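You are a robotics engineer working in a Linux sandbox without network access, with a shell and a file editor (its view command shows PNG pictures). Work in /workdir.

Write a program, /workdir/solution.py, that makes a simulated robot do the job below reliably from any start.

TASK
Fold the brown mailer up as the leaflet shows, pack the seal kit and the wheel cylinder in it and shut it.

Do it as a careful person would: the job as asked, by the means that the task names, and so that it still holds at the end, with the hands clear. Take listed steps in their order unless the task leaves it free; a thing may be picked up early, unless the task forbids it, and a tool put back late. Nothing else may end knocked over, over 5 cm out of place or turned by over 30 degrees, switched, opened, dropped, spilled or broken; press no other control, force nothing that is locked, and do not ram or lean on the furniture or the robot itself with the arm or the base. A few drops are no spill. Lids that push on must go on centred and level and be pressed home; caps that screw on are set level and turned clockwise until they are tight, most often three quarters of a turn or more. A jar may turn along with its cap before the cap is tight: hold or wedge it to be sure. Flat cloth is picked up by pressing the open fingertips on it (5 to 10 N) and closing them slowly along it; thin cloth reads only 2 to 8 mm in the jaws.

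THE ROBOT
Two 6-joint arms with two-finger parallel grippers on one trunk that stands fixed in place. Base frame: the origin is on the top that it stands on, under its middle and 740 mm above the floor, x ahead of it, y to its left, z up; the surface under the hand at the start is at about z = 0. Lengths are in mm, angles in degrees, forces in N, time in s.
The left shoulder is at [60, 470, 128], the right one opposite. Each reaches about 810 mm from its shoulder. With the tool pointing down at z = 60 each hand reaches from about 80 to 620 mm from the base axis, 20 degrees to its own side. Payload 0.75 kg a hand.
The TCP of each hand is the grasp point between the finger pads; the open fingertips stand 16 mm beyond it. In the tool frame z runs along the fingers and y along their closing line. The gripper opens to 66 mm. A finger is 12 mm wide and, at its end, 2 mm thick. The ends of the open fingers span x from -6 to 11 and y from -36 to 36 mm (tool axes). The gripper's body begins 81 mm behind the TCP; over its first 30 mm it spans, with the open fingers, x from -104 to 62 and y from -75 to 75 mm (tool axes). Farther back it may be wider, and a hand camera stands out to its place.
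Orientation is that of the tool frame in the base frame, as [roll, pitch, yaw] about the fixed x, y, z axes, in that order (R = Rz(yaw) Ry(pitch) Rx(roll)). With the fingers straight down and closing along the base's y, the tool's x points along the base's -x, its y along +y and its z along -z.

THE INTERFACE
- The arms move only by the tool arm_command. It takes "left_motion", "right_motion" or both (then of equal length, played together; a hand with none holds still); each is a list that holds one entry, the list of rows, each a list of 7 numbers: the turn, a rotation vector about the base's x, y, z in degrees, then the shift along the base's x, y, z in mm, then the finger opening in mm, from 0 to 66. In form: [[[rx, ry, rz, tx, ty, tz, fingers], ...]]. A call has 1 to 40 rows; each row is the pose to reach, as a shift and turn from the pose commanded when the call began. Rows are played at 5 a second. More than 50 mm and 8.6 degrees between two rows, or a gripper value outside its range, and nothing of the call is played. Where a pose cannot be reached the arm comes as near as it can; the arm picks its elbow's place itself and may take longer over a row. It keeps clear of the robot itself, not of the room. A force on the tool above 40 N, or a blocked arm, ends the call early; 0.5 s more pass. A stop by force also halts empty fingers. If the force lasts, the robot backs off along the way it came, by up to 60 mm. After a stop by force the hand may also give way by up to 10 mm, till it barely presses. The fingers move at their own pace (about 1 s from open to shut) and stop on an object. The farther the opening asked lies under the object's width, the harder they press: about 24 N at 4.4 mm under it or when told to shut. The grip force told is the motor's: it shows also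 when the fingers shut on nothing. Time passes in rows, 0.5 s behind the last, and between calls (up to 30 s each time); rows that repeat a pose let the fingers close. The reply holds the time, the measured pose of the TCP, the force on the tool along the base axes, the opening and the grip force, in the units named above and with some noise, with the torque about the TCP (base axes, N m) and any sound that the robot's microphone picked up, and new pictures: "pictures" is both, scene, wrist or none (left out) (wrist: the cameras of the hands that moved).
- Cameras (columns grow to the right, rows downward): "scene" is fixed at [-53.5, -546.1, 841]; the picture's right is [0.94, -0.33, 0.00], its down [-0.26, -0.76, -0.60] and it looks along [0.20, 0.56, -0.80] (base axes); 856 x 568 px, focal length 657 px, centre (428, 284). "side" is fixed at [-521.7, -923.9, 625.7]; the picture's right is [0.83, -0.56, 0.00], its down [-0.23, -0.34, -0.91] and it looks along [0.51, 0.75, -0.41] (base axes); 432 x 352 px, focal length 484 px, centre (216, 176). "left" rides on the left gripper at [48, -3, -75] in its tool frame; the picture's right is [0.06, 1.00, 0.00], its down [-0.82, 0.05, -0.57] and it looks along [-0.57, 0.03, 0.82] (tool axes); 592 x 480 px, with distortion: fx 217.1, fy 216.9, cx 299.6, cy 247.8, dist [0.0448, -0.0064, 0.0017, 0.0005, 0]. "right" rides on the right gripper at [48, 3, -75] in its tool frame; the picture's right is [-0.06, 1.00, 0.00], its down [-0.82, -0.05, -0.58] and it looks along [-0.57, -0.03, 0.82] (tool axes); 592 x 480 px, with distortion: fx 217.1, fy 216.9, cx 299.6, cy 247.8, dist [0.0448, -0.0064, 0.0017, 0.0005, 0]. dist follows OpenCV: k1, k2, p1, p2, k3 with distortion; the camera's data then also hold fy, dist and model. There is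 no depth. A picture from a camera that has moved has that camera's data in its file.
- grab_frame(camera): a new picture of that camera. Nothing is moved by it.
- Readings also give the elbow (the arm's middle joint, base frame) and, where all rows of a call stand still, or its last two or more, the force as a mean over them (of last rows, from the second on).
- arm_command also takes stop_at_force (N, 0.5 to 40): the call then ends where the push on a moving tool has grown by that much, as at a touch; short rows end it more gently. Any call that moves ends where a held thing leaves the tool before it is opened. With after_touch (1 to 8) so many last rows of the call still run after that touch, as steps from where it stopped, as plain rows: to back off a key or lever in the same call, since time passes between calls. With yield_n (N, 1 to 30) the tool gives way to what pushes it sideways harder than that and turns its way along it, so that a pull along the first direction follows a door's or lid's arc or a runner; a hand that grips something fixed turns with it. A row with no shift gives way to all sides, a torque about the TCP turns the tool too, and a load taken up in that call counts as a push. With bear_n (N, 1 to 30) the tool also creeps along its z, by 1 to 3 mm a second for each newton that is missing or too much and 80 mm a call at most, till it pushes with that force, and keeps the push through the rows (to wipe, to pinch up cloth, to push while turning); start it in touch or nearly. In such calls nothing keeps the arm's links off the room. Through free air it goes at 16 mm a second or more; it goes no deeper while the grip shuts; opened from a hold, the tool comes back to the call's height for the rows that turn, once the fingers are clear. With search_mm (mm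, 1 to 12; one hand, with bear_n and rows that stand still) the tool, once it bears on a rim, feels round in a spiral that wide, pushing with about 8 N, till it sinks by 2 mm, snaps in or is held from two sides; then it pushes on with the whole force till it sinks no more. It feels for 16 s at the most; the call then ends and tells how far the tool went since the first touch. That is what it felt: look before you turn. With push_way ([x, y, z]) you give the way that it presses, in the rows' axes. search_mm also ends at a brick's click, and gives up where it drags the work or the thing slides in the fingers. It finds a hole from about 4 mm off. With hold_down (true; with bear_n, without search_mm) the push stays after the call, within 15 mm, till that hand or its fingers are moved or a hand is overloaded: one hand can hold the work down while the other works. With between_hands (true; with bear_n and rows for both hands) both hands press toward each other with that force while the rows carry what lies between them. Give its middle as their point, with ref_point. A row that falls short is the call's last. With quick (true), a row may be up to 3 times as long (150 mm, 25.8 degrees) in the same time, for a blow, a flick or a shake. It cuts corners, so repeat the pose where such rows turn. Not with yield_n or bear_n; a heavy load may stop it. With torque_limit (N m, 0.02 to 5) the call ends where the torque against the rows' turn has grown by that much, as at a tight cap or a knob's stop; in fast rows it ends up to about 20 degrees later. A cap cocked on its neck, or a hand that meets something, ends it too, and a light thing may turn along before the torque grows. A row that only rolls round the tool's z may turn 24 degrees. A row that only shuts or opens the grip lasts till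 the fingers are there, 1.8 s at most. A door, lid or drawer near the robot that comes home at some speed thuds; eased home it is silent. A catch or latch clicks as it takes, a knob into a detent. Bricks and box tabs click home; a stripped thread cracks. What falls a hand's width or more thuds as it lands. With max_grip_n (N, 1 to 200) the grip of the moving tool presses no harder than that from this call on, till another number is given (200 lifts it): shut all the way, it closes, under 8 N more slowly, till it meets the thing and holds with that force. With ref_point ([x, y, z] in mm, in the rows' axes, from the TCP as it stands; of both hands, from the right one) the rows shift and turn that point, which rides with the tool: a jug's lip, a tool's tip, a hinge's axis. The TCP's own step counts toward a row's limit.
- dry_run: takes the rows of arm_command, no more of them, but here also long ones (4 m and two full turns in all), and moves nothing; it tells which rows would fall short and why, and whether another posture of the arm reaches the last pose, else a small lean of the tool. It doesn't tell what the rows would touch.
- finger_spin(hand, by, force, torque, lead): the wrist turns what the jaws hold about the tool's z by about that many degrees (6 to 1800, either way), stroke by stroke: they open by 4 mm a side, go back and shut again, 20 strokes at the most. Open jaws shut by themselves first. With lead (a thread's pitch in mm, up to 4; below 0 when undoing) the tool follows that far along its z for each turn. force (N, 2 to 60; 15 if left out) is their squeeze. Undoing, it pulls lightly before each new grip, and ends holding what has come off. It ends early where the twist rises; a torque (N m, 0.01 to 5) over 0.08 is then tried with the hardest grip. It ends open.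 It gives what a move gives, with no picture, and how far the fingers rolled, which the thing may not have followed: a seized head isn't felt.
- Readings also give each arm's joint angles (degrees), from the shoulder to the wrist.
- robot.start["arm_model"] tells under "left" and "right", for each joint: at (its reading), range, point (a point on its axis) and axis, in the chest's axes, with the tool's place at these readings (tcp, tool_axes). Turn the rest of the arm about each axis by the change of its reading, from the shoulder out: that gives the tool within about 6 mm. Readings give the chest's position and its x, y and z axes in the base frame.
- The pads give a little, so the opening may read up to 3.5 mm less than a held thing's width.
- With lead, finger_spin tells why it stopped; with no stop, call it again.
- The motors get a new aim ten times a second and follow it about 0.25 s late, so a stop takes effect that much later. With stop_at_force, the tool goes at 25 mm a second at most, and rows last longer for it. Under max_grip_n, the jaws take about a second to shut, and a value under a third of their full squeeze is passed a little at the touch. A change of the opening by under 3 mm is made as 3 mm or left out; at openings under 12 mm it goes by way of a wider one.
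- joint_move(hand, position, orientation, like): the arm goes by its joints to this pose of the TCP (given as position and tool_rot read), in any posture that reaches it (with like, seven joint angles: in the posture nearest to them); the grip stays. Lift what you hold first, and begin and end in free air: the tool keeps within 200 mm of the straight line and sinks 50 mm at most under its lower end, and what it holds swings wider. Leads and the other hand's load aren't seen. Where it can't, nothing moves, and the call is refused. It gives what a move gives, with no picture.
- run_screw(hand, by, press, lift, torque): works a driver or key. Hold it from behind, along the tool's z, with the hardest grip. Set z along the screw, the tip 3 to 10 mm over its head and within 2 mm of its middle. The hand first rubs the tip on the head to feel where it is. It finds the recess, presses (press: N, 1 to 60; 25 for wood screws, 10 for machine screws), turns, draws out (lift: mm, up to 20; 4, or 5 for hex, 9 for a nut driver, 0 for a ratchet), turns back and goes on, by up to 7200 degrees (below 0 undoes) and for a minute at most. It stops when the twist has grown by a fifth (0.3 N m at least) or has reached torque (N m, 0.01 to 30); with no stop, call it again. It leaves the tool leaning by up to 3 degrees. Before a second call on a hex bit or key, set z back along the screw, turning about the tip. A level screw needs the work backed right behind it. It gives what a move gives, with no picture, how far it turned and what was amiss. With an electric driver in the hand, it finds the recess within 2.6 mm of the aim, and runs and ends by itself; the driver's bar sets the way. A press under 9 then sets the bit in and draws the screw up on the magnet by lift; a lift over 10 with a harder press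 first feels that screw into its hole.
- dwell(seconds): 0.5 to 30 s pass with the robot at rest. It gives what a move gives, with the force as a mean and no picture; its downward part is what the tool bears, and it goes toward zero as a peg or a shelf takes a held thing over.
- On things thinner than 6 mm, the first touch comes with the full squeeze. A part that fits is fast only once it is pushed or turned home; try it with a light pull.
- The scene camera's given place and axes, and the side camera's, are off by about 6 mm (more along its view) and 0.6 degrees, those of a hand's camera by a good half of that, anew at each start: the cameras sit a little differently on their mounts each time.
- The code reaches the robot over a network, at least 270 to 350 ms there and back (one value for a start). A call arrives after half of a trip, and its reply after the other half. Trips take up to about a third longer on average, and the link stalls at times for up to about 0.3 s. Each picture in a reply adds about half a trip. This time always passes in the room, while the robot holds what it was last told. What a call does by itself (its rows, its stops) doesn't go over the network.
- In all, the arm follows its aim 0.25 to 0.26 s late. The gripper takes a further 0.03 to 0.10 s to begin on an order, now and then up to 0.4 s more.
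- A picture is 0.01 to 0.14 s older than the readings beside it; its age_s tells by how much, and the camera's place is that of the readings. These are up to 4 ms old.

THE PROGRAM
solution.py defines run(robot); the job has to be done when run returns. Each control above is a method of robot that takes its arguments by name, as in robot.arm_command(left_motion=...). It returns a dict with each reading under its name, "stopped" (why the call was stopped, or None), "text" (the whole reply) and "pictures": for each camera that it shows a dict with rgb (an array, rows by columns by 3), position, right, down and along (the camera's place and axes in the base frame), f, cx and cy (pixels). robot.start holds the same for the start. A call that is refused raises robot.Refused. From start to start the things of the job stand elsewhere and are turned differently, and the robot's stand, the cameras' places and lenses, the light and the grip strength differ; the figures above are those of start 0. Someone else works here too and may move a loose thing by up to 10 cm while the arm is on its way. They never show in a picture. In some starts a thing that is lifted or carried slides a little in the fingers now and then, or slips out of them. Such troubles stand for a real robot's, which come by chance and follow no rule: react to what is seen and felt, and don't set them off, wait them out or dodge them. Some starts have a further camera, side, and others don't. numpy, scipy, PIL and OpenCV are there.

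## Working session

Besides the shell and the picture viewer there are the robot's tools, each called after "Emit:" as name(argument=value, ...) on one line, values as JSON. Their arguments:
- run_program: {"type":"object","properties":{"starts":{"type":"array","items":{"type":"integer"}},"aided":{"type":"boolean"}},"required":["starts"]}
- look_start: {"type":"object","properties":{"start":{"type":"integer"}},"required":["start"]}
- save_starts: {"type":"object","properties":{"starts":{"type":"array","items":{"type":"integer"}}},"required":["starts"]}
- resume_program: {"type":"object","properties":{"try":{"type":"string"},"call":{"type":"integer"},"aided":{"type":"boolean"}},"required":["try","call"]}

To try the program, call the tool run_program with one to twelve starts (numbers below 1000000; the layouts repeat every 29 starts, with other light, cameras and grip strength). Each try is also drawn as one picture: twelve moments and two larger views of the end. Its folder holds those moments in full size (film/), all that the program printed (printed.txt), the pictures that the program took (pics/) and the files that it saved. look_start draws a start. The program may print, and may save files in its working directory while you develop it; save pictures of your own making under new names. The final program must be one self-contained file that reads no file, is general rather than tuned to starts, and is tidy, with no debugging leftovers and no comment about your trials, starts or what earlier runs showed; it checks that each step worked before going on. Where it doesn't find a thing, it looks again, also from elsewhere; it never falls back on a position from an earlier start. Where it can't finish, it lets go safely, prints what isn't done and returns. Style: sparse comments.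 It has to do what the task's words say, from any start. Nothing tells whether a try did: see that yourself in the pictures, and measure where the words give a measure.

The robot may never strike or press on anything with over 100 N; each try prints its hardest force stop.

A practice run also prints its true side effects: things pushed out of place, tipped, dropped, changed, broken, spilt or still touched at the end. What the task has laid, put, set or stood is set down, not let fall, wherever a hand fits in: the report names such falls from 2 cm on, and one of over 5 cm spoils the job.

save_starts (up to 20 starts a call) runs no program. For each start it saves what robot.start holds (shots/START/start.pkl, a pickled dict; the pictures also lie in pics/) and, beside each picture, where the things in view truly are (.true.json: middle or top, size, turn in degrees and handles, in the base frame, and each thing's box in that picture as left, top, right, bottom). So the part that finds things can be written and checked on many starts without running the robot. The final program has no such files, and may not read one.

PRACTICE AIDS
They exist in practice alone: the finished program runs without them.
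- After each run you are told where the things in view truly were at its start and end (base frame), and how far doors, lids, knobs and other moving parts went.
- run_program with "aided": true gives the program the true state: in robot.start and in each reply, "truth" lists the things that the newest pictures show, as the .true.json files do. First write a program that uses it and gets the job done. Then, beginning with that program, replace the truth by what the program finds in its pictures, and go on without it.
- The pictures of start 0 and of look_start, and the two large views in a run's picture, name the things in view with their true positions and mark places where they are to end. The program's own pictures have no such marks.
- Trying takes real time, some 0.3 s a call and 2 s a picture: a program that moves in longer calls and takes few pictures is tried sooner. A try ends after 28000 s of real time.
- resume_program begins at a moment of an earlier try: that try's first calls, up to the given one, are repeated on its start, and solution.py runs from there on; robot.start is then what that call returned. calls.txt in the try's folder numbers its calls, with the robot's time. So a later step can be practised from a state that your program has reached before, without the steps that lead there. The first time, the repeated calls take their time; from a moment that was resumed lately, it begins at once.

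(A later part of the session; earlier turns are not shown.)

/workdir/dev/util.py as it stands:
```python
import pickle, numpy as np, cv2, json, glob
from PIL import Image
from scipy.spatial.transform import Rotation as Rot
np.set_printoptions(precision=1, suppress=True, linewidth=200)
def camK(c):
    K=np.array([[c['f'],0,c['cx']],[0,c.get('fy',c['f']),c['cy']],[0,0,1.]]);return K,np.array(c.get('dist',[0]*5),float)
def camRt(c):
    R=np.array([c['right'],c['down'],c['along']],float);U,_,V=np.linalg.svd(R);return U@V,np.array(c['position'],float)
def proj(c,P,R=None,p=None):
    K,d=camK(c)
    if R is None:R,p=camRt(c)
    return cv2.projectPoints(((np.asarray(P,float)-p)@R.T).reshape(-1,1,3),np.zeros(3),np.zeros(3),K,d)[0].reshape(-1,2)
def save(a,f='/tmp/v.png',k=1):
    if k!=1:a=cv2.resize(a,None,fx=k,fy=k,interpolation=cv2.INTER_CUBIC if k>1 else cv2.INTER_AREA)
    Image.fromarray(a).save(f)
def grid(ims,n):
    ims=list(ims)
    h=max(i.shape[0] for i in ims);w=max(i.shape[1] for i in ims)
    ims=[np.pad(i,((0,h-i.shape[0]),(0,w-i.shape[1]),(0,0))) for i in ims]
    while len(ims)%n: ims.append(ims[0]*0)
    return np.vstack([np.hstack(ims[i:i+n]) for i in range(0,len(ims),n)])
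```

```bash
cd /workdir; sed -n 1,200p dev/job.py
```

```text
TOUR = [((285, 280, 210, 35, 0, -35), (295, 10, 190, 70, 5, -65)), ((195, 215, 135, 180, 55, -150), (135, -50, 100, 115, 15, -85)),
        ((235, 190, 140, -80, 55, 135), (155, -95, 110, 160, 45, -110)), ((105, 270, 150, -60, 55, -140), (215, -35, 110, 40, 35, 155)),
        ((140, 255, 105, 5, 45, 180), (315, 45, 185, 125, 40, 25)), ((245, 290, 130, -135, 35, -10), (215, -95, 160, 75, 45, -10))]
def start(b):
    """Finds the blank, and from pictures of it the errors of the arms and of the cameras."""
    def overview():
        v = take_view(b, 'scene', (.1, .01)); return v if find_flat(v, A(150, 150, 0), (200, 180)) else None
    for _ in range(3):
        b.rigs = {k: Guess(np.zeros(18), SCENE_DOUBT if k == 'scene' else ARM_DOUBT) for k in ('left', 'right', 'scene')}
        first = overview(); views = [first] if first else []; place = Guess(first.place.x if first else (150, 150, 0), (60, 60, 30))
        for poses in TOUR:
            b.go({h: h.swing(A(*k[:3]), aim(*k[3:]), 66) for h, k in zip(b.hands, poses)}, speed=42, turn=7.8)
            for h in b.hands:
                h.learn(); v = take_view(b, h.name, (.35, .1))
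                if find_flat(v, place.x, (40, 12) if views else (200, 180)):
                    if not views: place = Guess(v.place.x, (60, 60, 30))
                    views.append(v); flat = calibrate(views, place); h.real = h.kin.warped(b.rigs[h.name].x)
                else: log('  tour miss', h.name, support([v]))
        last = first and overview()
        if last and np.abs(last.place.x - place.x).max() > 4 or min(sum(v.hand is h for v in views) for h in b.hands) < 4: log('  again'); continue
        pin(b, place)
        refine(views, flat, (3, 3)); good, seen = support(views)
        if good > .85 * seen: break
    else: raise Failed
    for h in b.hands: h.real = h.kin.warped(b.rigs[h.name].x)
    log('  cal', place.x, good, seen, *(b.rigs[k].x for k in b.rigs), np.sqrt(np.mean([v.own.x ** 2 for v in views], 0)) * 10)
    b.rigs = {k: Guess(g.x, 1e-3) for k, g in b.rigs.items()}; b.box.p, b.box.yaw = A(*place.x[:2], 0), place.x[2]
DEPTH = cv2.distanceTransform(cv2.morphologyEx(np.uint8(PANEL_MAP >= 0), cv2.MORPH_CLOSE, np.ones((5, 5))), cv2.DIST_L2, 5)
def depth(P):
    """How far points lie inside the flat blank's outline."""
    u, v = np.clip(P[..., :2] + CHART, 0, 499).astype(int).T; return DEPTH[v, u].T
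def drag(b, x, y, goal, hands, tol):
    """Moves the flat blank with hands that press on it already. It takes two to turn it. It draws back early and goes forward late."""
    m = b.box
    for _ in range(4):
        yaw = goal if len(hands) > 1 else m.yaw
        if abs(yaw - m.yaw) < tol * .42 and np.linalg.norm(A(x, y, 0) - m.p) < tol or min(depth(m.local(h.tip())) for h in hands) < 11: break
        spot = {h: (m.local(h.tip()), h.aimed()[0] - h.tip()) for h in hands}
        turn, step = (yaw - m.yaw) * 1.12, (A(x, y, 0) - m.p) * 1.05; n = int(max(abs(turn) / 3, np.linalg.norm(step) / 10)) + 1
        pace = lambda t: A(t if turn < 8 else t * t if step[0] > 0 else 1 - (1 - t) ** 3, t, t)
        def at(p, lead, t):
            shift = step * pace(t) + Rz(m.yaw + turn * t) @ p - m.way(*p)
            return m.at(*p) + shift + lead * (1 - t, 1 - t, 1) + unit(shift) * 7 * t,
        before = A(*m.p[:2], m.yaw); b.go({h: [at(*spot[h], k / n) for k in range(1, n + 1)] for h in hands}, bear_n=8, **DOWNWARD); show(b, 'moved', *hands)
        look(b, place=A(x, y, yaw), was=before)
SPOTS = np.array([p for p in grid(range(-100, 260, 10), range(-210, 211, 10), (3,)) if depth(p) > 16])
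def turn1(b):
    """Slides the flat blank to where the left hand can get at its flaps."""
    m, L, R = b.box, b.L, b.R; stance = {L: aim(-10, 0, 0), R: aim(108, 30, 0)}; goal = A(*STATIONS['back']); b.station = 'back'
    for k in range(10):
        turn = (goal[2] - m.yaw + 180) % 360 - 180; m.yaw = goal[2] - turn
        if abs(turn) < 4 + k / 3 and np.linalg.norm(m.p[:2] - goal[:2]) < 10 + k: return
        for part in [f for f in (1, .7, .5, .3) if abs(turn) * f < 52] + [0]:
            yaw = m.yaw + turn * part; end = A(min(goal[0], 372 - 280 * np.cos(np.radians(max(abs(yaw) - 16, 0)))), goal[1], 0)
            P = np.array([SPOTS @ Rz(m.yaw).T + m.p, SPOTS @ Rz(yaw).T + end]); x, y = P[..., 0], P[..., 1]; slip = (P[1] - P[0]) @ Rz((m.yaw + yaw) / 2)
            safe = np.minimum(depth(SPOTS + .17 * slip), depth(SPOTS + .35 * slip)) > 14
            far = np.linalg.norm(P[..., :2] - L.kin.point[0][:2], axis=2).min(0); left = safe & (far > 215) & ((x > 70) & (x < 280) & (np.hypot(x, y) > 170)).all(0); right = safe & ((x > 135) & (x < 285) & (np.abs(y - 50) < 75)).all(0)
            gap = np.where(left[:, None] & right, (y[:, :, None] - y[:, None]).min(0), 0) if part else -np.linalg.norm(SPOTS[:, None], axis=2) + 999 * left[:, None]
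            i, j = np.unravel_index((gap + (gap > 165) * (200 + 1.3 * np.minimum(far, 275)[:, None])).argmax(), gap.shape)
            if gap[i, j] > 165: break
        spots = {L: SPOTS[i], R: SPOTS[j]} if part else {L: SPOTS[i]}; goals = lambda: {h: (m.at(*p), stance[h]) for h, p in spots.items()}; log('  stage', part, end, yaw, *spots.values(), gap[i, j])
        b.go({h: h.swing(p + 90 * UP, Q, 0) for h, (p, Q) in goals().items()}); before = m.p; look(b)
        if np.linalg.norm(m.p - before) > 15: continue
        try: hold(b, goals(), 6, 'drag'); drag(b, *end[:2], yaw, list(spots), 6 if part == 1 else 14); let_go(b, spots, 70); look(b)
        except Blocked:
            for h in spots: back_out(b, h)
            look(b, place=A(*end[:2], yaw), was=A(*m.p[:2], m.yaw))
    raise Failed
def flip(b, h, hinge, out, length, Q, to=36):
    """Bends a flat flap up: one fingertip presses on the card by the crease, the jaws draw the other against the flap's edge,
    and the hand turns about the crease. Q gives the hand for each tilt."""
    off = pad(Q(15), 66); other = lambda: h.tip(TIP - (off - TIP) * h.width() / 66); mine = lambda: h.tip(TIP + (off - TIP) * h.width() / 66); tilt = 1.8
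    def tell(t): log('   ', t, 'out', b.box.local(mine()), 'in', b.box.local(other()), 'tilt %.1f' % tilt, 'F', (h.get('force') @ Rz(b.box.yaw)).round(), 'w', h.width(), h.get('gripper_force'))
    for gap in A(0, 4, 8) + (2.5 if give(h) > .45 else 5):
        touch(b, h, hinge + out * (length + gap), Q(7), off); table = mine()[2]
        if table < .7: break
    force = float(np.interp(give(h), (.3, .6), (11, 14))); p = h.aimed(off)[0] + 2 * UP; b.go({h: [(p, Q(7)), (p - 2 * out, Q(tilt))]}, off=off, hold=0); b.go({h: [(None,)]}, hold=6, bear_n=force, **DOWNWARD); tell('down'); card = other()[2]
    for _ in range(5):
        miss = mine()[2] - table - max(0, other()[2] - card)
        if -.3 < miss < .4: break
        tilt += (miss - .1) * .7; b.go({h: [(None, Q(tilt))]}, off=2 * TIP - off, hold=2, bear_n=force, **DOWNWARD)
    b.go({h: [(None, None, 45)]}, hold=4, max_grip_n=force * .7); tell('nip')
    p, R = h.true(); pivot = (hinge + 1.5 * UP - p) @ R
    if h.width() > 54.5:
        b.go({h: [(h.aimed(pivot)[0] - 11 * out, Q(tilt - to))]}, off=pivot, turn=4, bear_n=force * .75, hold=0, **DOWNWARD); tell('flip'); peek(b, 'flip', h.name)
    p, R = h.tip(pivot), h.aimed()[1]; rock = lambda a: rotv(out * a) @ R
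    b.go({h: [(p + 10 * UP, None, min(66, h.width() + 4)), (p + 17 * UP, rock(14), 66), (p + 22 * UP, rock(-14)), (p + 60 * UP + 14 * out, Q(0))]}, off=pivot, speed=12, hold=0, max_grip_n=200); b.resync(h)
FLAPS = dict(innerR=(A(-28, -160), 90, 63, 90), front=(A(-51.5, -38), 0, 65.1, -90), tuck=(A(216.1, -22), 180, 58.1, 90), innerL=(A(-10, 160), -90, 63, -90))
def raise_edge(b, h, name):
    """Sees to it that a finger fits under the edge of a flap."""
    m = b.box; at, heading, length, roll = FLAPS[name]; roll = roll if h is b.L else -90
    Q = lambda t: m.aim(heading, t, roll); off = pad(Q(15), 66); out = lambda: -m.way(*Rz(heading)[:, 0]); flat = at - length * Rz(heading)[:2, 0]; raised = lambda: m.on(name, *flat, 0)[2] > 6.5
    if raised(): return
    travel(b, h, (m.at(*flat, 60) + 10 * out(), Q(6)), grip=66, off=off); look(b)
    for _ in range(3):
        flip(b, h, m.at(*at, 0), out(), length, Q); look(b, **{name: 13})
        if raised(): return
    raise Blocked
def scoop(b, h, name, flat, heading, roll, skew=0):
    """Gets the lower finger under the raised edge of a flap."""
    raise_edge(b, h, name); m = b.box; R = m.aim(heading + skew, 40, roll); off = pad(R, 66); out = -m.way(*Rz(heading)[:, 0]); edge = m.on(name, *flat, 0); edge[2] = max(edge[2] * .3 + 1.5, edge[2] - 18)
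    travel(b, h, (edge + 12 * out + 60 * UP + 20 * out * (edge[2] > 10), R), grip=66, off=off)
    b.go({h: [(edge + 12 * out + 12 * UP,)]}, off=off, speed=14); b.settle({h: (edge + 10 * out + 5 * UP, R)}, off=off, n=1, tol=0); b.settle({h: (edge + 6 * out, R)}, off=off, n=2); show(b, 'low', h, off=off)
    b.go({h: [(edge - 17 * out,)]}, off=off, speed=6); show(b, 'under', h, off=off)
def flips(b):
    travel(b, b.R, (A(300, -150, 150), aim(90, 20, 0)))
    for name in ('innerR', 'front', 'tuck'): raise_edge(b, b.L, name)
def crease(b, h, name, at, a0, forces):
    """Folds a wall over nearly flat, as its crease springs back by half."""
    m = b.box; follow(b, h, arc(at, a0, 140), tries=0); p0 = h.tip(); way = m.way(-.3 * PANELS[name][2][0], 0, -.95); angles = np.arange(175, 120, -5)
    try:
        for f in forces:
            b.go({h: [(None,)]}, hold=7, bear_n=f, push_way=[*map(float, way)]); got = np.interp(h.tip()[2], [at(a)[0][2] for a in angles], angles)
            peek(b, 'deep%d' % f, 'scene', **{name: 160}); log('    got', got, 'F', h.get('force'), m.local(h.tip()))
            if got >= 159: break
        h.sunk(h.tip() - p0 + way * (f - 8) * give(h))
    except Blocked: pass
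    b.go({h: arc(at, 150, 75, 12)})
def hold_outer(b, u):
    m, R = b.box, b.R; Q = m.aim(85 if u < 0 else 97, 45, 0)
    if b.holding(R, u): return
    let_go(b, [R]); travel(b, R, (m.at(u, -155, 70), Q)); hold(b, {R: (m.at(u, -141, 3), Q)}, 18, u); look(b)
def chain(a): return dict(back=a, lid=a * .2, tuck=12)
def back_up(b):
    m, L = b.box, b.L; hold_outer(b, -8); scoop(b, L, 'tuck', (274.2, -22), 180, 90); Q = L.aimed()[1]; off = pad(Q, 66); at = lambda a: (m.on('tuck', 254, -22, 0, **chain(a)), Q)
    b.go({L: arc(at, m.angle['back'] + 2, 58, 6)}, off=off, speed=15); peek(b, 'up', 'scene', **chain(58))
    b.go({L: arc(at, 58, 22, 6) + [(at(20)[0] + m.way(45, 0, 0),)]}, off=off, speed=20); look(b, back=27, lid=1, tuck=10)
def back_over(b):
    """Lifts the lid with the finger deep under the tuck flap, so that its tip need not cross a crease, then slides down to the back wall."""
    m, L = b.box, b.L; hold_outer(b, -8); k = dict(m.angle); a0 = max(67, k['back'] - 6); stance = blend(m, 110, 170, (180, 48, 180), (180, 32, 180)); Q = stance(a0)
    at = lambda a: face(m, 'lid', np.interp(a, (95, 135), (129, 124)), -60, stance(a))(0, back=a); along, up = Q @ unit([.33, 0, -1]), Q @ unit([1, 0, .33])
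    def lift(t):
        now = dict(back=k['back'] + (a0 - k['back']) * t, lid=k['lid'] + 9 * t); P = np.array([m.on(n, u, -30, 0, **now) for n, u in (('lid', 199 + 4 * t), ('lid', 216), ('tuck', 274))])
        return P[0] + up * ((P - P[0]) @ up).min() - 9 * Q[:, 0], Q
    if k['back'] < 62:
        p = lift(0)[0] - 9 * up; travel(b, L, (p + 80 * along - 13 * up, Q)); b.go({L: [(p,)]}, speed=15); peek(b, 'under', 'scene')
        b.go({L: [lift(t) for t in np.linspace(0, 1, 7)]}, speed=15); peek(b, 'up', 'scene', back=a0, lid=9)
    else: travel(b, L, (at(a0)[0] + m.way(50, 0, 10), Q))
    b.go({L: [at(a0)]}, speed=12); peek(b, 'down', 'scene', back=66, lid=4, tuck=14)
    crease(b, L, 'back', at, a0, (20, 23, 25, 26)); b.go({L: [(at(75)[0] + m.way(30, 0, 0),)]}); b.resync(L); look(b, back=93, lid=1, bearL=-38, bearR=-38)
def turn2(b):
    m, L, R = b.box, b.L, b.R; let_go(b, [R], 70); travel(b, R, (A(270, -110, 150), aim(90, 30, 0)))
    pose = lambda: (m.on('tuck', 250, 5), rotv(m.way(0, 90 - m.angle['back'] - m.angle['lid'] - m.angle['tuck'], 0)) @ m.aim(-90, 14, 0))
    if L.tip()[2] < 200 and m.local(L.tip())[0] > 50: travel(b, L, (m.at(130, -30, 255), m.aim(-150, 20, 60)))
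    elif L.tip()[2] < 200: travel(b, L, (m.at(-70, 40, 265), pose()[1]))
    carry(b, L, pose, 'front', 14); travel(b, L, (m.at(-110, 40, 230), m.aim(-45, 10, -45)), grip=36)
def front_up(b):
    m, L = b.box, b.L; hold_outer(b, 6); scoop(b, L, 'front', (-116.6, -38), 0, -90, skew=-18); Q = L.aimed()[1]; off = pad(Q, 66); at = lambda a: (m.on('front', -100, -38, -5 * min(a / 45, 1), front=a), Q)
    follow(b, L, arc(at, 5, 92), off, tries=0); peek(b, 'up', 'scene', front=90)
    b.go({L: arc(at, 92, 40) + [(at(40)[0] + m.way(-30, 10, 5),), (at(40)[0] + m.way(-30, 10, 40),)]}, off=off); look(b, front=48)
def front_over(b):
    m, L = b.box, b.L; hold_outer(b, 6); at = lambda a: face(m, 'front', np.interp(a, (95, 135), (-104, -111)), -62, blend(m, 60, 170, (-32, 42, -160), (-26, 30, -160)))(a); a0 = max(m.angle['front'] - 3, 35); p, Q = at(a0)
    travel(b, L, (p + m.way(-22, 15, 50), Q), (p + m.way(-22, 5, 3), Q)); b.go({L: [(p,)]}, speed=12); peek(b, 'ready')
    crease(b, L, 'front', at, a0, (22, 24, 25, 26)); b.go({L: [(at(75)[0] + m.way(-20, 10, 60),)]}); b.resync(L); look(b, front=93, fearL=-38, fearR=-38)
def hold_in(b, s, v, force):
    """Straddles the front wall and presses on the floor with the inner finger."""
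    h = s.hold; Q = s.aim(-114, 22, 197) if s.k > 0 else s.aim(-136, 12, 198); p = s.at(-30, v, 3); off = finger(Q, s.way(1, 0, 0), 66)
    if b.holding(h, v): return
    if h in b.holds: b.go({h: [(h.tip() + 25 * UP,)]}, speed=15); b.resync(h)
    else: travel(b, h, (p + s.way(-75, 40, 100), Q), (p + s.way(-8, 0, 74), Q), grip=66, off=off)
    hold(b, {h: (p, Q)}, force, v); look(b)
def hold_ears(b, s): hold_in(b, s, *((14, 20) if s.k > 0 else (47, 20)))
def hold_side(b, s): hold_in(b, s, *((40, 18) if s.k > 0 else (47, 20)))
def hold_left(b):
    m = b.box; let_go(b, [b.R], 70); travel(b, b.R, (A(270, -110, 150), aim(90, 30, 0)))
    carry(b, b.L, lambda: (m.on('front', -92, 15), rotv(m.way(0, -4, 0)) @ m.aim(-90, 25, 180)), 'R')
def sweep(b, s, name, e, stance, more=()):
    """Sweeps an ear round from the side with the inner face of one finger, low down, so that its wall does not lean."""
    h = s.work; hold_ears(b, s)
    def at(a, r, z, w):
        Q = stance(a); side = finger(Q, s.way(e, 0, 0), w) - TIP
        return s.at(e * (51.5 - r * np.sin(np.radians(a))), -88 - r * np.cos(np.radians(a)), z) - Q @ side, Q, w
    p, Q, _ = at(-68, 45, 17, 60); travel(b, h, (p + s.way(-15 * e, -70, 50), Q), (p + s.way(0, -40, 8), Q), grip=60); b.go({h: [(p,)]}, speed=12); peek(b, 'ready')
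    way = [at(*k) for k in ((-50, 26, 17, 60), (-20, 24, 17, 60), (5, 26, 17, 44), (25, 30, 19, 28), (42, 33, 21, 28), (58, 34, 23, 28), (74, 34, 25, 28), (90, 34, 27, 28), *more)]
    follow(b, h, way, tries=1, most=10); peek(b, 'ear', 'scene', **{s.n(name): 145 if more else 90})
    b.go({h: way[:6:-1] + ([(s.at(-22, -102, 30),), (s.at(-25, -130, 90),)] if more else [(s.at(15 * e, -125, 27),), (s.at(10 * e, -170, 70),)])}, speed=20); look(b, **(s.all(fear=85, front=80 if s.k > 0 else 88) if more else s.all(bear=48)))
def ear_b1(b, s): sweep(b, s, 'bear', 1, lambda a: s.aim(85, 53, 0))
def ear_b2(b, s):
    m, h = b.box, s.work; hold_ears(b, s); lean = 80 if s.k > 0 else 90; m.angle['back'] = lean; R0, R1 = ((34, 40, 155), (41, 45, 155)) if s.k > 0 else [(26, 35, 147)] * 2
    at = s.face('bear', 82.5, -121, blend(s, -35, 145, R0, R1), top=26); a0 = s.angle('bear') - 15; p, Q = at(a0)
    travel(b, h, (p + s.way(-15, -60, 25), Q), (p + s.way(-10, -28, 0), Q)); b.go({h: [(p,)]}, speed=15); peek(b, 'ready')
    follow(b, h, arc(at, a0, 168, 16), tries=1, most=10); peek(b, 'over', 'scene', **s.all(bear=163))
    b.go({h: arc(at, 168, 60, 14) + [(s.at(10, -150, 50),)]}); look(b, **s.all(bear=87, back=lean))
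def ear_f(b, s): sweep(b, s, 'fear', -1, blend(s, 90, 150, (78, 50, -8), (91, 48, -8)), [(102, 34, 29, 0), (116, 35, 31, 0), (128, 35, 33, 0), (140, 36, 33, 0), (152, 36, 33, 0), (164, 36, 33, 0), (176, 36, 33, 0)])
def upright(b, s, name):
    """Nudges the front or back wall to just short of upright, where the side wall fits over its ear."""
    m, h = b.box, s.work; hold_side(b, s); Q = s.aim(88, 30, 0) if name == 'front' else s.aim(80, 50, 0); over = {1: 2 if name == 'front' else 5.5, -1: -3}
    def at(a, way):
        if name == 'front': return s.face('front', -102, -58, Q, inner=way < 0)(a)
        return s.face('lid', 200, -60, Q, inner=way < 0)(m.angle['lid'], back=a)
    for _ in range(4):
        a = m.angle[name]; way = np.sign(88 - a); p = at(a - way * (11 if name == 'front' else 5), way)[0]; via = [(p + s.way(0, -75, 50), Q), (p + s.way(0, -20, 30), Q)]
        if 85.8 < a < (91 if name == 'front' else 90): break
        travel(b, h, *via); b.settle({h: (p, Q)}, n=2); follow(b, h, [at(87.5 + way * over[way], way)], tries=2, most=6, near=1); peek(b, 'nudge', 'scene')
        b.go({h: [(p,)] + via[::-1]}, speed=12); look(b, 5, **{name: 87}); over[way] += np.clip((87.5 - m.angle[name]) * way, -4, 4)
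def front_upright(b, s): upright(b, s, 'front')
def back_upright(b, s): upright(b, s, 'back')
def lid_back(b, s):
    """Bends the lid back, out of the hands' way."""
    m, h = b.box, s.work; hold_side(b, s); Q = s.aim(38, 42, 150); k = dict(m.angle); mix = lambda name, to, t: k[s.n(name)] + (to - k[s.n(name)]) * t
```

```bash
cd /workdir; sed -n 201,343p dev/job.py; cat mock.py; cat dev/ed.py
```

```text
    at = lambda t: (s.on('wing', 188, -100, 7, lid=mix('lid', -42, t), wing=mix('wing', -28, t)), Q)
    travel(b, h, (at(-.25)[0] + s.way(0, -10, 0), Q)); b.go({h: [at(t) for t in np.linspace(0, 1, 5)]}, speed=15); peek(b, 'bent', 'scene', lid=-40, wingR=-25)
    b.go({h: [at(t) for t in (.75, .5, .25, 0)] + [(s.at(0, -130, 150),)]}, speed=15); look(b, **s.all(lid=-14, wing=-3))
def curl(a): return dict(outer=a, top=6 + a * .06, inner=10 + a * .2)
def side_up(b, s):
    h = s.work; hold_side(b, s); scoop(b, h, s.n('inner'), (-6, -223 * s.k), 90 * s.k, -90 * s.k); Q = h.aimed()[1]; off = pad(Q, 66); at = lambda a: (s.on('inner', -6, -200, 0, **curl(a)), Q)
    b.go({h: arc(at, s.angle('outer') + 2, 74, 8)}, off=off, speed=15); peek(b, 'up', 'scene', **s.all(**curl(74)))
    b.go({h: arc(at, 74, 25, 8) + [(at(25)[0] + s.way(0, -45, z),) for z in (0, 90)]}, off=off, speed=20); look(b, **s.all(**curl(36)))
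def side_over(b, s):
    """Rolls the side flap over the ears with open jaws and pinches it shut. A flap that has sprung half open again is taken up from where it is."""
    m, h = b.box, s.work; hold_side(b, s); Q = lambda t: rotv(m.way(0, -15, 0)) @ s.aim(90, t, 90); lead = lambda w: finger(Q(0), s.way(0, 1, 0), w); clicks = b.clicks
    at = lambda outer, g, tilt, w: (s.on('inner', -10, -213, 0, outer=outer, top=g * .47, inner=g * .53) - Q(tilt) @ (lead(w) - TIP), Q(tilt), w)
    way = (84, 50, 10, 66), (86, 75, 12, 66), (88, 100, 12, 64), (90, 120, 12, 56), (90, 135, 10, 48), (90, 148, 8, 39), (90, 158, 6, 31); bent = s.angle('top') + s.angle('inner')
    if bent < 75:
        e = s.on('inner', -10, -223, 0); top = lambda a: s.on('inner', -10, -223, 0, **curl(a)) + s.way(0, -6, -13)
        travel(b, h, (e + s.way(0, -60, 60), s.aim(90, 12, 0)), (e + s.way(0, -40, 0), Q(8)), (e + s.way(0, -25, -13), Q(8)), grip=66, off=lead(66)); h.learn()
        b.go({h: [(top(a),) for a in np.linspace(s.angle('outer'), 75, 4)]}, off=lead(66), speed=15); look(b, **s.all(**curl(75)))
    elif bent < 165 or s.angle('outer') < 80:
        rear = lambda a, t, w: (s.on('outer', -10, -132, 0, outer=a) + Q(t) @ (lead(w) - TIP), Q(t), w); a0 = s.angle('outer') - 10; way = way[3 + (bent > 125):]
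        travel(b, h, (rear(a0, 46, 66)[0] + s.way(0, -45, 60), Q(46)), grip=66); h.learn(); steer(b, h, [rear(a0, 46, 66), rear(a0 / 2 + 45, 46, 66), rear(90, 42, 66), rear(90, 24, 58)])
    else: travel(b, h, (s.at(-10, -85, 110), Q(4)), grip=40); b.settle({h: (s.at(-10, -85, 80), Q(4))}, n=2); b.go({h: [(s.at(-10, -85, 19),)]}, speed=12); way = ()
    lag = steer(b, h, [at(*k) for k in way[:-4]]) + steer(b, h, [at(*k) for k in way[-4:]], m.way(1, 0, 0), renew=False)
    b.go({h: [(s.at(-10, -85, 20 + lag[2]) + lag * A(1, 1, 0), Q(4), 0)]}, hold=8, renew=False); peek(b, 'pinch', h.name, **s.all(outer=90, top=76, inner=103, fear=90, bear=90)); show(b, 'pinch', h)
    seat(b, s, clicks); look(b, **s.all(outer=90, top=80, inner=99, fear=90, bear=90))
    if s.end not in b.seated: raise Failed
def seat(b, s, clicks):
    """The jaws slide down the side wall with a light grip, which drags its tab into the slot."""
    h = s.work; move = lambda by, **kw: b.go({h: [(h.aimed()[0] + by,)]}, renew=False, **kw)
    for grip, force, pull in ((10, 22, 0), (13, 26, 3)):
        if pull:
            move(0, hold=3, max_grip_n=6)
            for _ in range(3): move((22 - h.tip()[2]) * UP, speed=8)
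        h.rebase(); move(0, hold=4, max_grip_n=grip)
        try: move(s.way(0, -pull, 0), hold=8, bear_n=force, **DOWNWARD)
        except Blocked: pass
        peek(b, 'bear', h.name, **s.all(top=80, inner=99)); show(b, 'bear', h)
        if b.clicks > clicks: b.seated.add(s.end); break
    move(15 * UP, speed=8, hold=0); b.go({h: [(None, None, 34)]}, hold=3, renew=False); move(80 * UP, speed=15, hold=0, max_grip_n=200); b.resync(h)
def wall_pose(s, lean): return s.at(-8, -83.5, 44), rotv(s.m.way(0, -lean, 0)) @ s.aim(90, 0, 90)
def cross(b):
    m, s = b.box, Side(b, 'R'); let_go(b, [b.L], 110); travel(b, b.L, (m.at(-30, 120, 190), b.L.aimed()[1]), grip=66)
    carry(b, b.R, lambda: wall_pose(s, 16), 'L'); park(b, s)
def flip_left(b): raise_edge(b, b.L, 'innerL')
def hold_right(b):
    travel(b, b.L, (b.box.at(-20, 230, 150), b.box.aim(-90, 30, 0))); hold_ears(b, Side(b, 'L'))
def leave(b):
    L, R, m = b.L, b.R, b.box; travel(b, L, (m.at(-40, 230, 190), m.aim(-90, 20, 0))); let_go(b, [R], 120); look(b)
def item(b, name):
    peek(b, 'goods', 'right', 'scene')
    t = TRUTH.get(name) or {t['name']: t for t in b.r.start['truth']}[name]; yaw = t['yaw']
    return A(*t['centre'][:2], 0) + Rz(yaw) @ A(0, 6.5 * (name != 'seal kit'), 0), yaw
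def put(b, name, along, z, width, v, turn, lean=0):
    """Carries a thing into the tray. It is held along from its middle, with the fingertips z above the board."""
    m, h = b.box, b.R; p, yaw = item(b, name); yaw += turn; hand = rotv([lean, 0, 0]) @ aim(0, 13 + along / 3, 180); Q = Rz(yaw) @ hand; p = p + Rz(yaw) @ A(along, 0, 12 + z)
    travel(b, h, (p + 110 * UP, Q), grip=66); peek(b, 'high', 'right'); b.go({h: [(p + 40 * UP,)]}, speed=20); b.settle({h: (p + 35 * UP, Q)}); peek(b, 'above', 'right')
    b.go({h: [(p,)]}, speed=10); b.settle({h: (p, Q)}, n=1); b.go({h: [(None, None, 0)]}, hold=7); low = h.tip()[2]; show(b, 'grip', h)
    b.go({h: [(p + 120 * UP,)]}, speed=15); peek(b, 'lifted', 'right'); Q = Rz(m.yaw) @ hand; p = m.at(2 + along, v, low - 9)
    travel(b, h, (p + m.way(0, -60, 100), Q), (p + 90 * UP, Q)); b.settle({h: (p + 80 * UP, Q)}); look(b); b.go({h: [(p + 10 * UP,)]}, speed=12); b.settle({h: (p + 6 * UP, Q)}, n=2)
    b.go({h: [(p,)]}, speed=4); show(b, 'down', h); peek(b, 'down', 'right'); b.go({h: [(None, None, width + 12)]}, hold=4); b.go({h: [(p + 85 * UP,)]}, speed=15); look(b)
    log('  ', name, TRUTH.get(name) and (m.local(A(*TRUTH[name]['centre'])), TRUTH[name]['yaw'], TRUTH[name]['tilt']))
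def solvable(b, name, along):
    """Of the two ways to take a thing, the one that leaves the wrist the most room."""
    p, yaw = item(b, name); q = [b.R.kin.solve(p + 40 * UP, aim(yaw + t, 11, 180)) for t in (0, 180)]
    return 180 * int(np.argmin([999 if k is None else abs(k[5]) for k in q]))
def pack(b):
    travel(b, b.R, (A(300, -130, 190), aim(70, 0, 0)))
    turn = solvable(b, 'wheel cylinder', 15)
    put(b, 'seal kit', 4, 4, 46, -19, solvable(b, 'seal kit', 0)); put(b, 'wheel cylinder', 15, 7, 26, 30 if turn else 38, turn, 12)
    b.packed = True; travel(b, b.R, (b.box.at(-50, -60, 130), b.R.aimed()[1]), (b.box.at(-60, -200, 150), b.box.aim(90, 30, 0)))
def park(b, s): travel(b, s.work, (s.at(-50, -270, 150), s.aim(90, 30, 0)), grip=36)
def grip_wall(b, s):
    """Takes the side wall in the jaws and bears down on it. The other hand lets go of its wall."""
    h = s.work; p, Q = wall_pose(s, 33)
    if b.holding(h, 'wall'): return
    loose(b, Side(b, 'L' if s.k > 0 else 'R')); travel(b, h, (p - 100 * Q[:, 2] + s.way(0, -60, 0), Q), grip=40); clasp(b, h, lambda: wall_pose(s, 33)); b.press([h], 12, 'wall'); show(b, 'wall', h); look(b)
def loose(b, s):
    if b.holding(s.work, 'wall'): unclasp(b, s.work); park(b, s)
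def wing(b, s):
    """Turns a wing in with the flank of a finger on its edge, then pinches it flat on the lid."""
    m, h = b.box, s.work; grip_wall(b, Side(b, 'L' if s.k > 0 else 'R')); lid = m.angle['lid']; Q = lambda heading: s.aim(heading, np.interp(heading, (60, 103), (36, 56)), 0)
    def at(a, give, heading):
        m.angle['lid'] = lid + give; return s.face('wing', 160, -115, Q(heading))(a)
    p, R = at(s.angle('wing') - 16, 0, 90); travel(b, h, (p + s.way(0, -70, 40), R)); b.go({h: [(p,)]}, speed=15); h.learn(); peek(b, 'ready')
    steer(b, h, [at(*k) for k in ((15, 7, 88), (30, 12, 76), (45, 15, 62), (60, 14, 55), (75, 12, 60), (90, 8, 80))]); m.angle['lid'] = max(lid, 0); R = Q(103)
    at = lambda a, w, R=R: (s.on('wing', 168, -117, -2, wing=a) - R @ (finger(R, s.way(-1, 0, 0), w) - TIP), R, w)
    way = [at(*k) for k in ((90, 64), (104, 54), (120, 45), (138, 36), (154, 27))]; lag = steer(b, h, [at(90, 64, Q(85))] + way)
    b.go({h: [(s.on('lid', 168, -42, 3) + lag, R, 0)]}, hold=7); peek(b, 'pinch', h.name, **s.all(wing=175))
    b.go({h: way[::-1] + [(way[0][0] + s.way(0, -50, 30),)]}, speed=14); look(b, **s.all(wing=97, lid=0))
def astride(m, tilt): return rotv(m.way(0, tilt, 0)) @ m.aim(-90, np.interp(tilt, (-25, 0), (16, 32)), 0)
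def tuck_down(b):
    """Folds the tuck flap by pressing down on its edge with the flat of a finger, which leaves the lid standing."""
    m, h = b.box, b.L; loose(b, Side(b, 'R')); look(b); Q = m.aim(-22, 63, -90); k = m.angle; under = TIP + A(0, 2 + .44 * 22, 0) * -np.sign(Q[2, 1]) - A(0, 0, 22)
    at = lambda lid, a: (m.on('tuck', 274, 10, 0, lid=lid, tuck=a) - Q @ (under - TIP), Q); p = at(k['lid'], k['tuck'])[0]
    travel(b, h, (p + m.way(-70, 110, 10), Q), (p + m.way(-40, 20, 18), Q)); b.go({h: [(p + 14 * UP,)]}); b.settle({h: (p + 10 * UP, Q)}, n=1); peek(b, 'ready')
    way = [at(*k) for k in ((k['lid'], k['tuck']), (k['lid'], 28), (0, 45), (0, 62), (0, 80))] + [(m.on('tuck', 252, 0, -2, lid=0, tuck=a), Q) for a in (98, 115, 135)]
    steer(b, h, way); b.go({h: way[:2:-1] + [(way[3][0] + m.way(-30, 60, 25),)]}, speed=14); look(b, lid=0, tuck=72)
def corner(m, lid, a, tilt, r=29):
    """The jaws astride the crease between lid and tuck flap, the front finger r from it on the flap."""
    Q = astride(m, tilt); y = Q[:, 1] * np.sign(Q[:, 1] @ m.way(1, 0, 0)); p = m.on('tuck', 216 + r, 10, 0, lid=lid, tuck=a); F, t = m.frames(lid=lid)['lid']
    w = (t - p) @ F[:, 2] / (y @ F[:, 2]); return p + y * w / 2, Q, w
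def close(b):
    """Takes the corner of lid and tuck flap in the jaws, leads the flap in behind the front wall, and presses the lid home."""
    m, h = b.box, b.L; Q = lambda t: astride(m, t); k = m.angle
    at = lambda lid, a, r, t, w, off=1.5: (m.on('tuck', 216 + r, 10, -off, lid=lid, tuck=a) - Q(t) @ (finger(Q(t), m.way(-1, 0, 0), w) - TIP), Q(t), w)
    p = at(k['lid'], k['tuck'], 36, 0, 66, 18)[0]; travel(b, h, (p + m.way(-15, 140, 10), Q(0)), (p + m.way(0, 80, 10), Q(0)), grip=66); b.go({h: [(p,)]}); h.learn(); peek(b, 'ready')
    steer(b, h, [at(*k) for k in ((k['lid'] + 4, 82, 36, 4, 66), (6, 100, 32, 10, 60), (6, 120, 29, 16, 46))])
    steer(b, h, [corner(m, lid, 122, tilt) for lid, tilt in ((6, 20), (18, 10), (30, -2), (42, -13), (52, -22), (60, -26), (67, -28))])
    at = lambda a, t, w: (m.on('lid', 190, 10, -1, lid=a) - Q(t) @ (finger(Q(t), m.way(1, 0, 0), w) - TIP), Q(t), w)
    steer(b, h, [at(*k) for k in ((67, -12, 48), (68, 2, 66), (75, 8, 66), (82, 10, 66), (88, 10, 66), (92, 10, 66), (95, 10, 66))]); show(b, 'shut', h)
    b.go({h: [(h.tip() + 80 * UP,)]}, speed=10); b.call('dwell', seconds=3); look(b, lid=90, tuck=92, wingL=90, wingR=90)
def side_steps(end):
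    yield ear_b1, end, dict(bear=(30, 130))
    yield ear_b2, end, dict(bear=(82, 130))
    yield ear_f, end, dict(fear=(80, 130))
    yield side_up, end, dict(outer=(20, 80))
    if end == 'R': yield from ((front_upright, end, dict(front=(85, 90.5))), (back_upright, end, dict(back=(85, 90))))
    yield side_over, end, dict(outer=(82, 100), inner=(70, 115))
STEPS = [(start, '', {}), (turn1, '', {}), (flips, '', {}), (back_up, '', dict(back=(15, 110))), (back_over, '', dict(back=(88, 110))), (turn2, '', {}),
         (front_up, '', dict(front=(30, 110))), (front_over, '', dict(front=(88, 110))), (hold_left, '', {}), *side_steps('R'), (lid_back, 'R', dict(lid=(-40, -7))),
         (cross, '', {}), (flip_left, '', {}), (hold_right, '', {}), *side_steps('L'), (leave, '', {}), (pack, '', {}),
         (wing, 'R', dict(wing=(88, 130))), (wing, 'L', dict(wing=(88, 130))), (tuck_down, '', dict(tuck=(62, 120))), (close, '', dict(lid=(86, 100)))]
MOVERS = dict(back=turn1, front=turn2, R=hold_left, L=cross)
def astray(b):
    if not b.station or b.station == 'back' and b.box.angle['back'] > 12 or b.packed: return False
    x, y, yaw = STATIONS[b.station]; return abs(yaw - b.box.yaw) > 11 or np.linalg.norm(A(x, y, 0) - b.box.p) > 30
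def clear(b):
    for h in b.hands: unclasp(b, h) if b.holding(h, 'wall') else let_go(b, [h], 110)
def perform(b, step, end, goal):
    """Does a step until the creases stand within its goal."""
    s = Side(b, end or 'R'); goal = s.all(**goal); met = lambda: all(lo <= b.box.angle[k] <= hi for k, (lo, hi) in goal.items())
    for _ in range(3):
        if goal and met(): return
        try:
            if step not in MOVERS.values() and astray(b): log('  ASTRAY'); clear(b); MOVERS[b.station](b)
            step(b, s) if end else step(b)
            if met(): return
            log('  NOT MET', {k: round(b.box.angle[k]) for k in goal})
        except Blocked:
            log('  BLOCKED'); peek(b, 'blocked', 'scene', 'left', 'right')
            for h in b.hands:
                if h not in b.holds: back_out(b, h)
            look(b, 30, **{k: (b.box.angle[k] + lo) / 2 for k, (lo, _) in goal.items()})
    if not (goal and met()): raise Failed
#!/usr/bin/env python3
"""mock.py START [draw az el tag...]: run solution.py on ideal kinematics; reports reach and clearances per call"""
import sys,os,pickle,json,glob,numpy as np
sys.path.insert(0,'/workdir/dev');import util
s=int(sys.argv[1]);D='/tmp/mock'+os.environ.get('J','');os.makedirs(D,exist_ok=True);os.chdir(D);ARG=sys.argv[2:]
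exec(compile(open('/workdir/solution.py').read(),'solution.py','exec'));exec(open('/workdir/dev/chk.py').read())
st=pickle.load(open(f'/workdir/shots/{s}/start.pkl','rb'))
TT=[{t['name']:t for f in glob.glob(f'/workdir/shots/{k}/pics/*.true.json') for t in json.load(open(f))['things']} for k in range(29)];T=TT[s]
ROOM=[];HIT={}
for k,t in enumerate(TT):
    if t is T or not os.environ.get('OWN'):
        for c in([leaflet(t['box leaflet'])] if 'box leaflet' in t else [])+goods(t): c.name=c.name[0]+str(k);ROOM.append((c,I3))
IMS=[];SUM={}
if os.environ.get('ST'): STATIONS.update(eval('dict(%s)'%os.environ['ST']))
if os.environ.get('STOP'): STOP=os.environ['STOP']
_log=log
def log(*a):
    _log(*a)
    if a[0]=='UNREACHABLE': k=STEP[0]+' UNR'+a[1][0];SUM[k]=min(SUM.get(k,(0,)),(-a[4],'',''))
class M:
    class Refused(Exception):pass
    def __init__(s):
        s.start=dict(st,truth=list(T.values()));s.s={k:v for k,v in s.start.items() if k not in('pictures','text')};s.worst={};s.first=True
        s.k={h:Kin(st['arm_model'][h],A(0,0,128)) for h in('left','right')};s.q={h:s.k[h].q0 for h in s.k};s.hist={h:[] for h in s.k};s.w={h:66 for h in s.k}
    def place(s,old):
        s.first=False
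        for h in s.k: s.k[h]=Kin(old['arm_model'][h],A(0,0,128));s.q[h]=s.k[h].ik(*old[h]['cmd'],old[h]['aim'])[0];s.w[h]=old[h]['grip'];s.qa=None
        s.s=s.bot.last=old['last']
    def parts(s):
        return {h:hand_parts(s.k[h],s.q[h]-H.lead(s.q[h]),s.w[h]) for h,H in(('left',s.bot.L),('right',s.bot.R))}
    def note(s,k,d):
        if d[0]<s.worst.get(k,(99,))[0]: s.worst[k]=d
    def check(s,moved):
        P=s.parts();s.note('hh',near(P['left'],P['right']))
        import inspect
        if any(f.function=='travel' for f in inspect.stack(0)):
            for h in moved: s.note(h[0]+'way',near(P[h],box_parts(s.bot.box)))
        for h in moved:
            X=[x for x in P[h] if x[0].name!='tip'];s.note(h[0]+'wp',(abs(s.q[h][4])-10,'',''));s.note(h[0]+'fix',near(P[h],[(c,I3) for c in FIX+ARMBASE]));s.note(h[0]+'low',lowest([x for x in X if x[0].name!='finger']))
            for r in ROOM:
                d=near(X[2:],[r],25)[0]
                if d<6 and STEP[0]!='pack': D=HIT.setdefault(STEP[0]+' '+h[0],{});D[r[0].name]=min(D.get(r[0].name,99),round(d))
    def expect(s,b,tag,e):
        m=b.box
        if s.first: t=T['brown mailer'];m.p,m.yaw=A(*t['centre'][:2],0),t['yaw']+90;s.first=False
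        if 'pose' in e: x,y,m.yaw=e.pop('pose');m.p=A(x,y,0)
        m.angle.update(e);P=s.parts();B=box_parts(m)
        for h in P: s.note(h[0]+'box',near([x for x in P[h] if x[0].name!='tip'],[x for x in B if x[0].name!='base']))
        if os.environ.get('SUM'):
            for k,d in s.worst.items():
                if k[1:] not in('box',) and d[0]<dict(h=22,fix=20,wp=8,way=6,low=8,room=10)[k[1:]]: SUM[tag.split(':')[0]+' '+k]=min(SUM.get(tag.split(':')[0]+' '+k,(99,)),d)
            s.worst={};return
        print(tag,*([s.q[h][3:].round() for h in s.q] if os.environ.get('Q') else []),' '.join('%s:%.0f(%s/%s)'%(k,*d) for k,d in s.worst.items() if d[0]<(25 if k=='hh' or 'fix' in k else 1 if d[1]=='finger' else 12)));s.worst={}
        if ARG and any(a in tag for a in ARG[3:]):
            for az in ARG[1].split(','):
                im=draw([((235,190,130),B),((120,150,255),P['left']),((120,230,140),P['right']),((200,200,200),[(c,I3) for c in FIX])],m.yaw+float(az),float(ARG[2]),m.at(20,0,80),520);cv2.putText(im,tag,(3,14),0,.5,(255,0,0));IMS.append(im)
    def arm_command(s,**a):
        hs=[h for h in s.k if h+'_motion' in a];P0={h:s.k[h].fk(s.q[h]) for h in hs};PP=dict(P0)
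        for i in range(len(a[hs[0]+'_motion'][0])):
            big=0
            for h in hs:
                r=a[h+'_motion'][0][i];p,R=P0[h][0]+r[3:6],rotv(r[:3])@P0[h][1];pp,RR=PP[h];PP[h]=p,R;big+=np.linalg.norm(p-pp)+np.linalg.norm(logr(R@RR.T))
                assert np.linalg.norm(p-pp)<50 and np.linalg.norm(logr(R@RR.T))<8.6,('row too long',h,p-pp,logr(R@RR.T))
                s.q[h],e=s.k[h].ik(p,R,s.q[h]);s.hist[h].append(s.q[h]);s.w[h]=59 if r[6]==45 else r[6]
            if big>3: s.check(hs)
        s.s=dict(s.s,stopped=None,text='click')
        for h in hs:
            q=np.zeros(7);q[JOINTS]=qa=s.q[h]-getattr(s.bot,h[0].upper()).lead(s.q[h]);p,R=s.k[h].fk(qa)
            s.s.update({h+'_position':p,h+'_tool_rot':Rot.from_matrix(R).as_euler('xyz',degrees=True),h+'_joint angles':q,h+'_gripper_width':s.w[h]})
        return s.s
    def dwell(s,**a): return s.s
    def joint_move(s,hand,position,orientation):
        s.q[hand]=s.k[hand].ik(A(*position),rpy(orientation),s.q[hand])[0];return s.arm_command(**{hand+"_motion":[[[0,0,0,0,0,0,s.w[hand]]]]})
    def grab_frame(s,camera): return dict(truth=s.start['truth'],pictures={})
m=M()
try: run(m);print('mock ok')
except Exception as e:
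    import traceback;tb=traceback.extract_tb(e.__traceback__);L=open('/workdir/solution.py').read().split('\n');print('FAIL',repr(e),[(t.name,t.lineno,L[t.lineno-1].strip()[:90] if 'solution' in t.filename else '') for t in tb[3:6]])
print('; '.join('%s %.0f%s'%(k,d[0],'(%s/%s)'%d[1:] if d[1] else '') for k,d in SUM.items()))
print('; '.join(k+' '+','.join('%s:%d'%x for x in D.items()) for k,D in HIT.items()))
for h,v in m.hist.items():
    if len(v)>1:print(h,np.min(v,0).round(),np.max(v,0).round(),'maxstep',np.abs(np.diff(v,axis=0)).max(0).round())
if IMS: util.save(util.grid(IMS,min(4,len(IMS))))
"""tiny edit helper: from ed import *; f('dev/job.py'); rep(a,b); cut(start,end,new); done()"""
S={};cur=[None]
def f(p):
    cur[0]='/workdir/'+p
    if cur[0] not in S: S[cur[0]]=open(cur[0]).read()
def rep(a,b,all=False):
    s=S[cur[0]];assert a in s,'missing: '+a
    assert all or s.count(a)==1,'ambiguous: '+a
    S[cur[0]]=s.replace(a,b)
def cut(a,z,new):
    """replace from the start of a up to (not including) z"""
    s=S[cur[0]];i=s.index(a);j=s.index(z,i+1) if z else len(s);S[cur[0]]=s[:i]+new+s[j:]
def add(new): S[cur[0]]+=new
def done():
    for p,s in S.items(): open(p,'w').write(s)
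```

```bash
cd /workdir; cat dev/x7.py dev/tl.py; cat v.py; ls runs | tail -16; ls runs/080_start58 | grep -E "lifted|down|above|high" ; ls runs/080_start*/*lifted* | wc -l
```

```text
from tl import *
exec(open('/workdir/dev/goods.py').read())
def err(t,name,p,yaw,size,shine):
    c=A(*t['centre'][:2],0)+Rz(t['yaw'])@A(0,6.5*(name!=KIT),0); e=(p-c)@Rz(t['yaw']); return '%5.0f%5.0f z%2d a%4.0f %s %.2f'%(*e[:2],p[2],(yaw-t['yaw']+90)%180-90,size,shine) if p.any() else ''
if 's' in sys.argv[1]:
  for k in range(29):
    T={t['name']:t for f in glob.glob(f'/workdir/shots/{k}/pics/*.true.json') for t in json.load(open(f))['things']}; st=pickle.load(open(f'/workdir/shots/{k}/start.pkl','rb')); b=Bot(Rb(st)); v=mkview(b,'scene',st['pictures']['scene'],newrigs(),(1,1)); t0=time.time()
    print(k,*['| %.2f %s'%(r[0],err(T[n],n,*r[1:])) for n in OUTLINE for r in [locate(v,n,A(150,-170,12),240)]],'%.2f'%(time.time()-t0))
if 'w' in sys.argv[1]:
  for run in('080_start58','080_start51'):
    st,_=looks(run); T=None
    for f in sorted(sum([glob.glob('/workdir/runs/%s/*_%s_right.pkl'%(run,k)) for k in('goods','high','above','lifted')],[])):
        r,last=pickle.load(open(f,'rb')); b=Bot(Rb(dict(last,arm_model=st['arm_model']))); rigs={k:Guess(x,1e-3) for k,x in st['rigs'].items()}; v=mkview(b,'right',r['pictures']['right'],rigs,(1,1)); T=truths(r)
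        lv=lambda n:(T[n]['foot_top_z'][0],) if n in T and 'lifted' in f else (12,0)
        print(os.path.basename(f),*['| %.2f %s'%(r[0],err(T[n],n,*r[1:]) if n in T else r[1]) for n in OUTLINE for r in [locate(v,n,A(150,-170,lv(n)[0]),240)]])
"""offline looks: load(run) -> list of dict(tag, step, n, pics, last, prior, args, truth)"""
from vt import *
NAMES = {'front wall': 'front', 'back wall': 'back', 'lid': 'lid', 'tuck flap': 'tuck'}
for _s, _n in (('left', 'L'), ('right', 'R')):
    NAMES.update({_s + k: v + _n for k, v in ((' front ear', 'fear'), (' back ear', 'bear'), (' lid wing', 'wing'), (' outer wall', 'outer'), (' wall top', 'top'), (' inner wall', 'inner'))})
def truths(r): return {NAMES.get(k, k): x for x in r.get('truth') or [] for k in [x['name'].replace('brown mailer ', '')]}
def looks(run):
    d=glob.glob('/workdir/runs/'+run)[0]; st=pickle.load(open(d+'/state_start.pkl','rb'))
    fs=sorted(glob.glob(d+'/*_look_scene.pkl'),key=lambda f:int(os.path.basename(f).split('_')[0]))
    return st,fs
def load(f,st):
    d=os.path.dirname(f); n=int(os.path.basename(f).split('_')[0]); L=dict(n=n,pics={},T={})
    for k,c in enumerate(('scene','left','right')):
        r,last=pickle.load(open('%s/%03d_look_%s.pkl'%(d,n+k,c),'rb')); L['pics'][c]=r['pictures'][c]; L['T'].update(truths(r))
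    last.pop('pictures',None); L.update(last=last,step=last['step'],prior=last['box'],args=dict(last.get('args',{})))
    b=Bot(Rb(dict(last,arm_model=st['arm_model']))); b.rigs={k:Guess(x,1e-3) for k,x in st['rigs'].items()}; L['b']=b
    for h in b.hands: h.real=h.kin.warped(b.rigs[h.name].x)
    m=L['true']=Mailer(); vars(m).update(copy.deepcopy(L['prior'])); t=L['T'].get('brown mailer')
    if t: m.p,m.yaw=A(*t['centre'][:2],0),m.yaw+(t['yaw']+90-m.yaw+180)%360-180
    m.angle.update({k:v for k,v in L['args'].items() if k in PANELS}); m.angle.update({k:L['T'][k]['now'] for k in PANELS if 'now' in L['T'].get(k,{})})
    b.call=lambda name,camera: dict(pictures={camera:L['pics'][camera]})
    return L
#!/usr/bin/env python3
"""v.py [run] pattern... : montage of saved pkl pictures of a run (default newest)"""
import sys,os; sys.path.insert(0,'/workdir/dev')
from util import *
a=sys.argv[1:]
runs=sorted(glob.glob('/workdir/runs/*'),key=os.path.getmtime)
run=runs[-1]
if a and a[0].startswith('@'): run=sorted(glob.glob('/workdir/runs/'+a.pop(0)[1:]+'*'))[0]
W=420;n=3
while a and a[0][:2] in('w=','n='):
    k=a.pop(0)
    if k[0]=='w':W=int(k[2:])
    else:n=int(k[2:])
fs=[f for p in a for f in sorted(glob.glob(f'{run}/*{p}*.pkl')) if 'state_' not in f]
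ims=[]
for f in fs:
    r,last=pickle.load(open(f,'rb'))
    for k,c in r['pictures'].items():
        im=c['rgb']
        if k in('scene','side'):
            m=[t for t in r.get('truth') or [] if t['name']=='brown mailer']
            ctr=np.array(m[0]['centre'] if m else [200,100,0.])+[20,0,50]
            q=proj(c,[ctr])[0];s=230*c['f']/np.linalg.norm(ctr-c['position'])
            M=np.array([[W/2/s,0,W/2-q[0]*W/2/s],[0,W/2/s,W*.405-q[1]*W/2/s]])
            im=cv2.warpAffine(im,M,(W,int(W*.81)),flags=cv2.INTER_CUBIC)
        else: im=cv2.resize(im[::-1,::-1],(W,int(W*.81)),interpolation=cv2.INTER_AREA)
        im=np.ascontiguousarray(im);cv2.putText(im,os.path.basename(f)[:-4],(3,14),0,.5,(255,0,0),1);ims.append(im)
save(grid(ims,min(n,len(ims))))
078_start22
078_start6
079_start18
079_start24
079_start3
079_start40
079_start43
079_start51
079_start58
079_start7
080_start1
080_start3
080_start40
080_start51
080_start58
080_start7
126_down_scene.pkl
530_high_right.pkl
533_above_right.pkl
537_lifted_right.pkl
550_down_right.pkl
559_high_right.pkl
562_above_right.pkl
567_lifted_right.pkl
579_down_right.pkl
state_tuck_down.pkl
4
```

```bash
cd /workdir; ./v.py @080_start58 w=400 n=4 high_right above_right lifted_right down_right
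```

```text
(no output)
```

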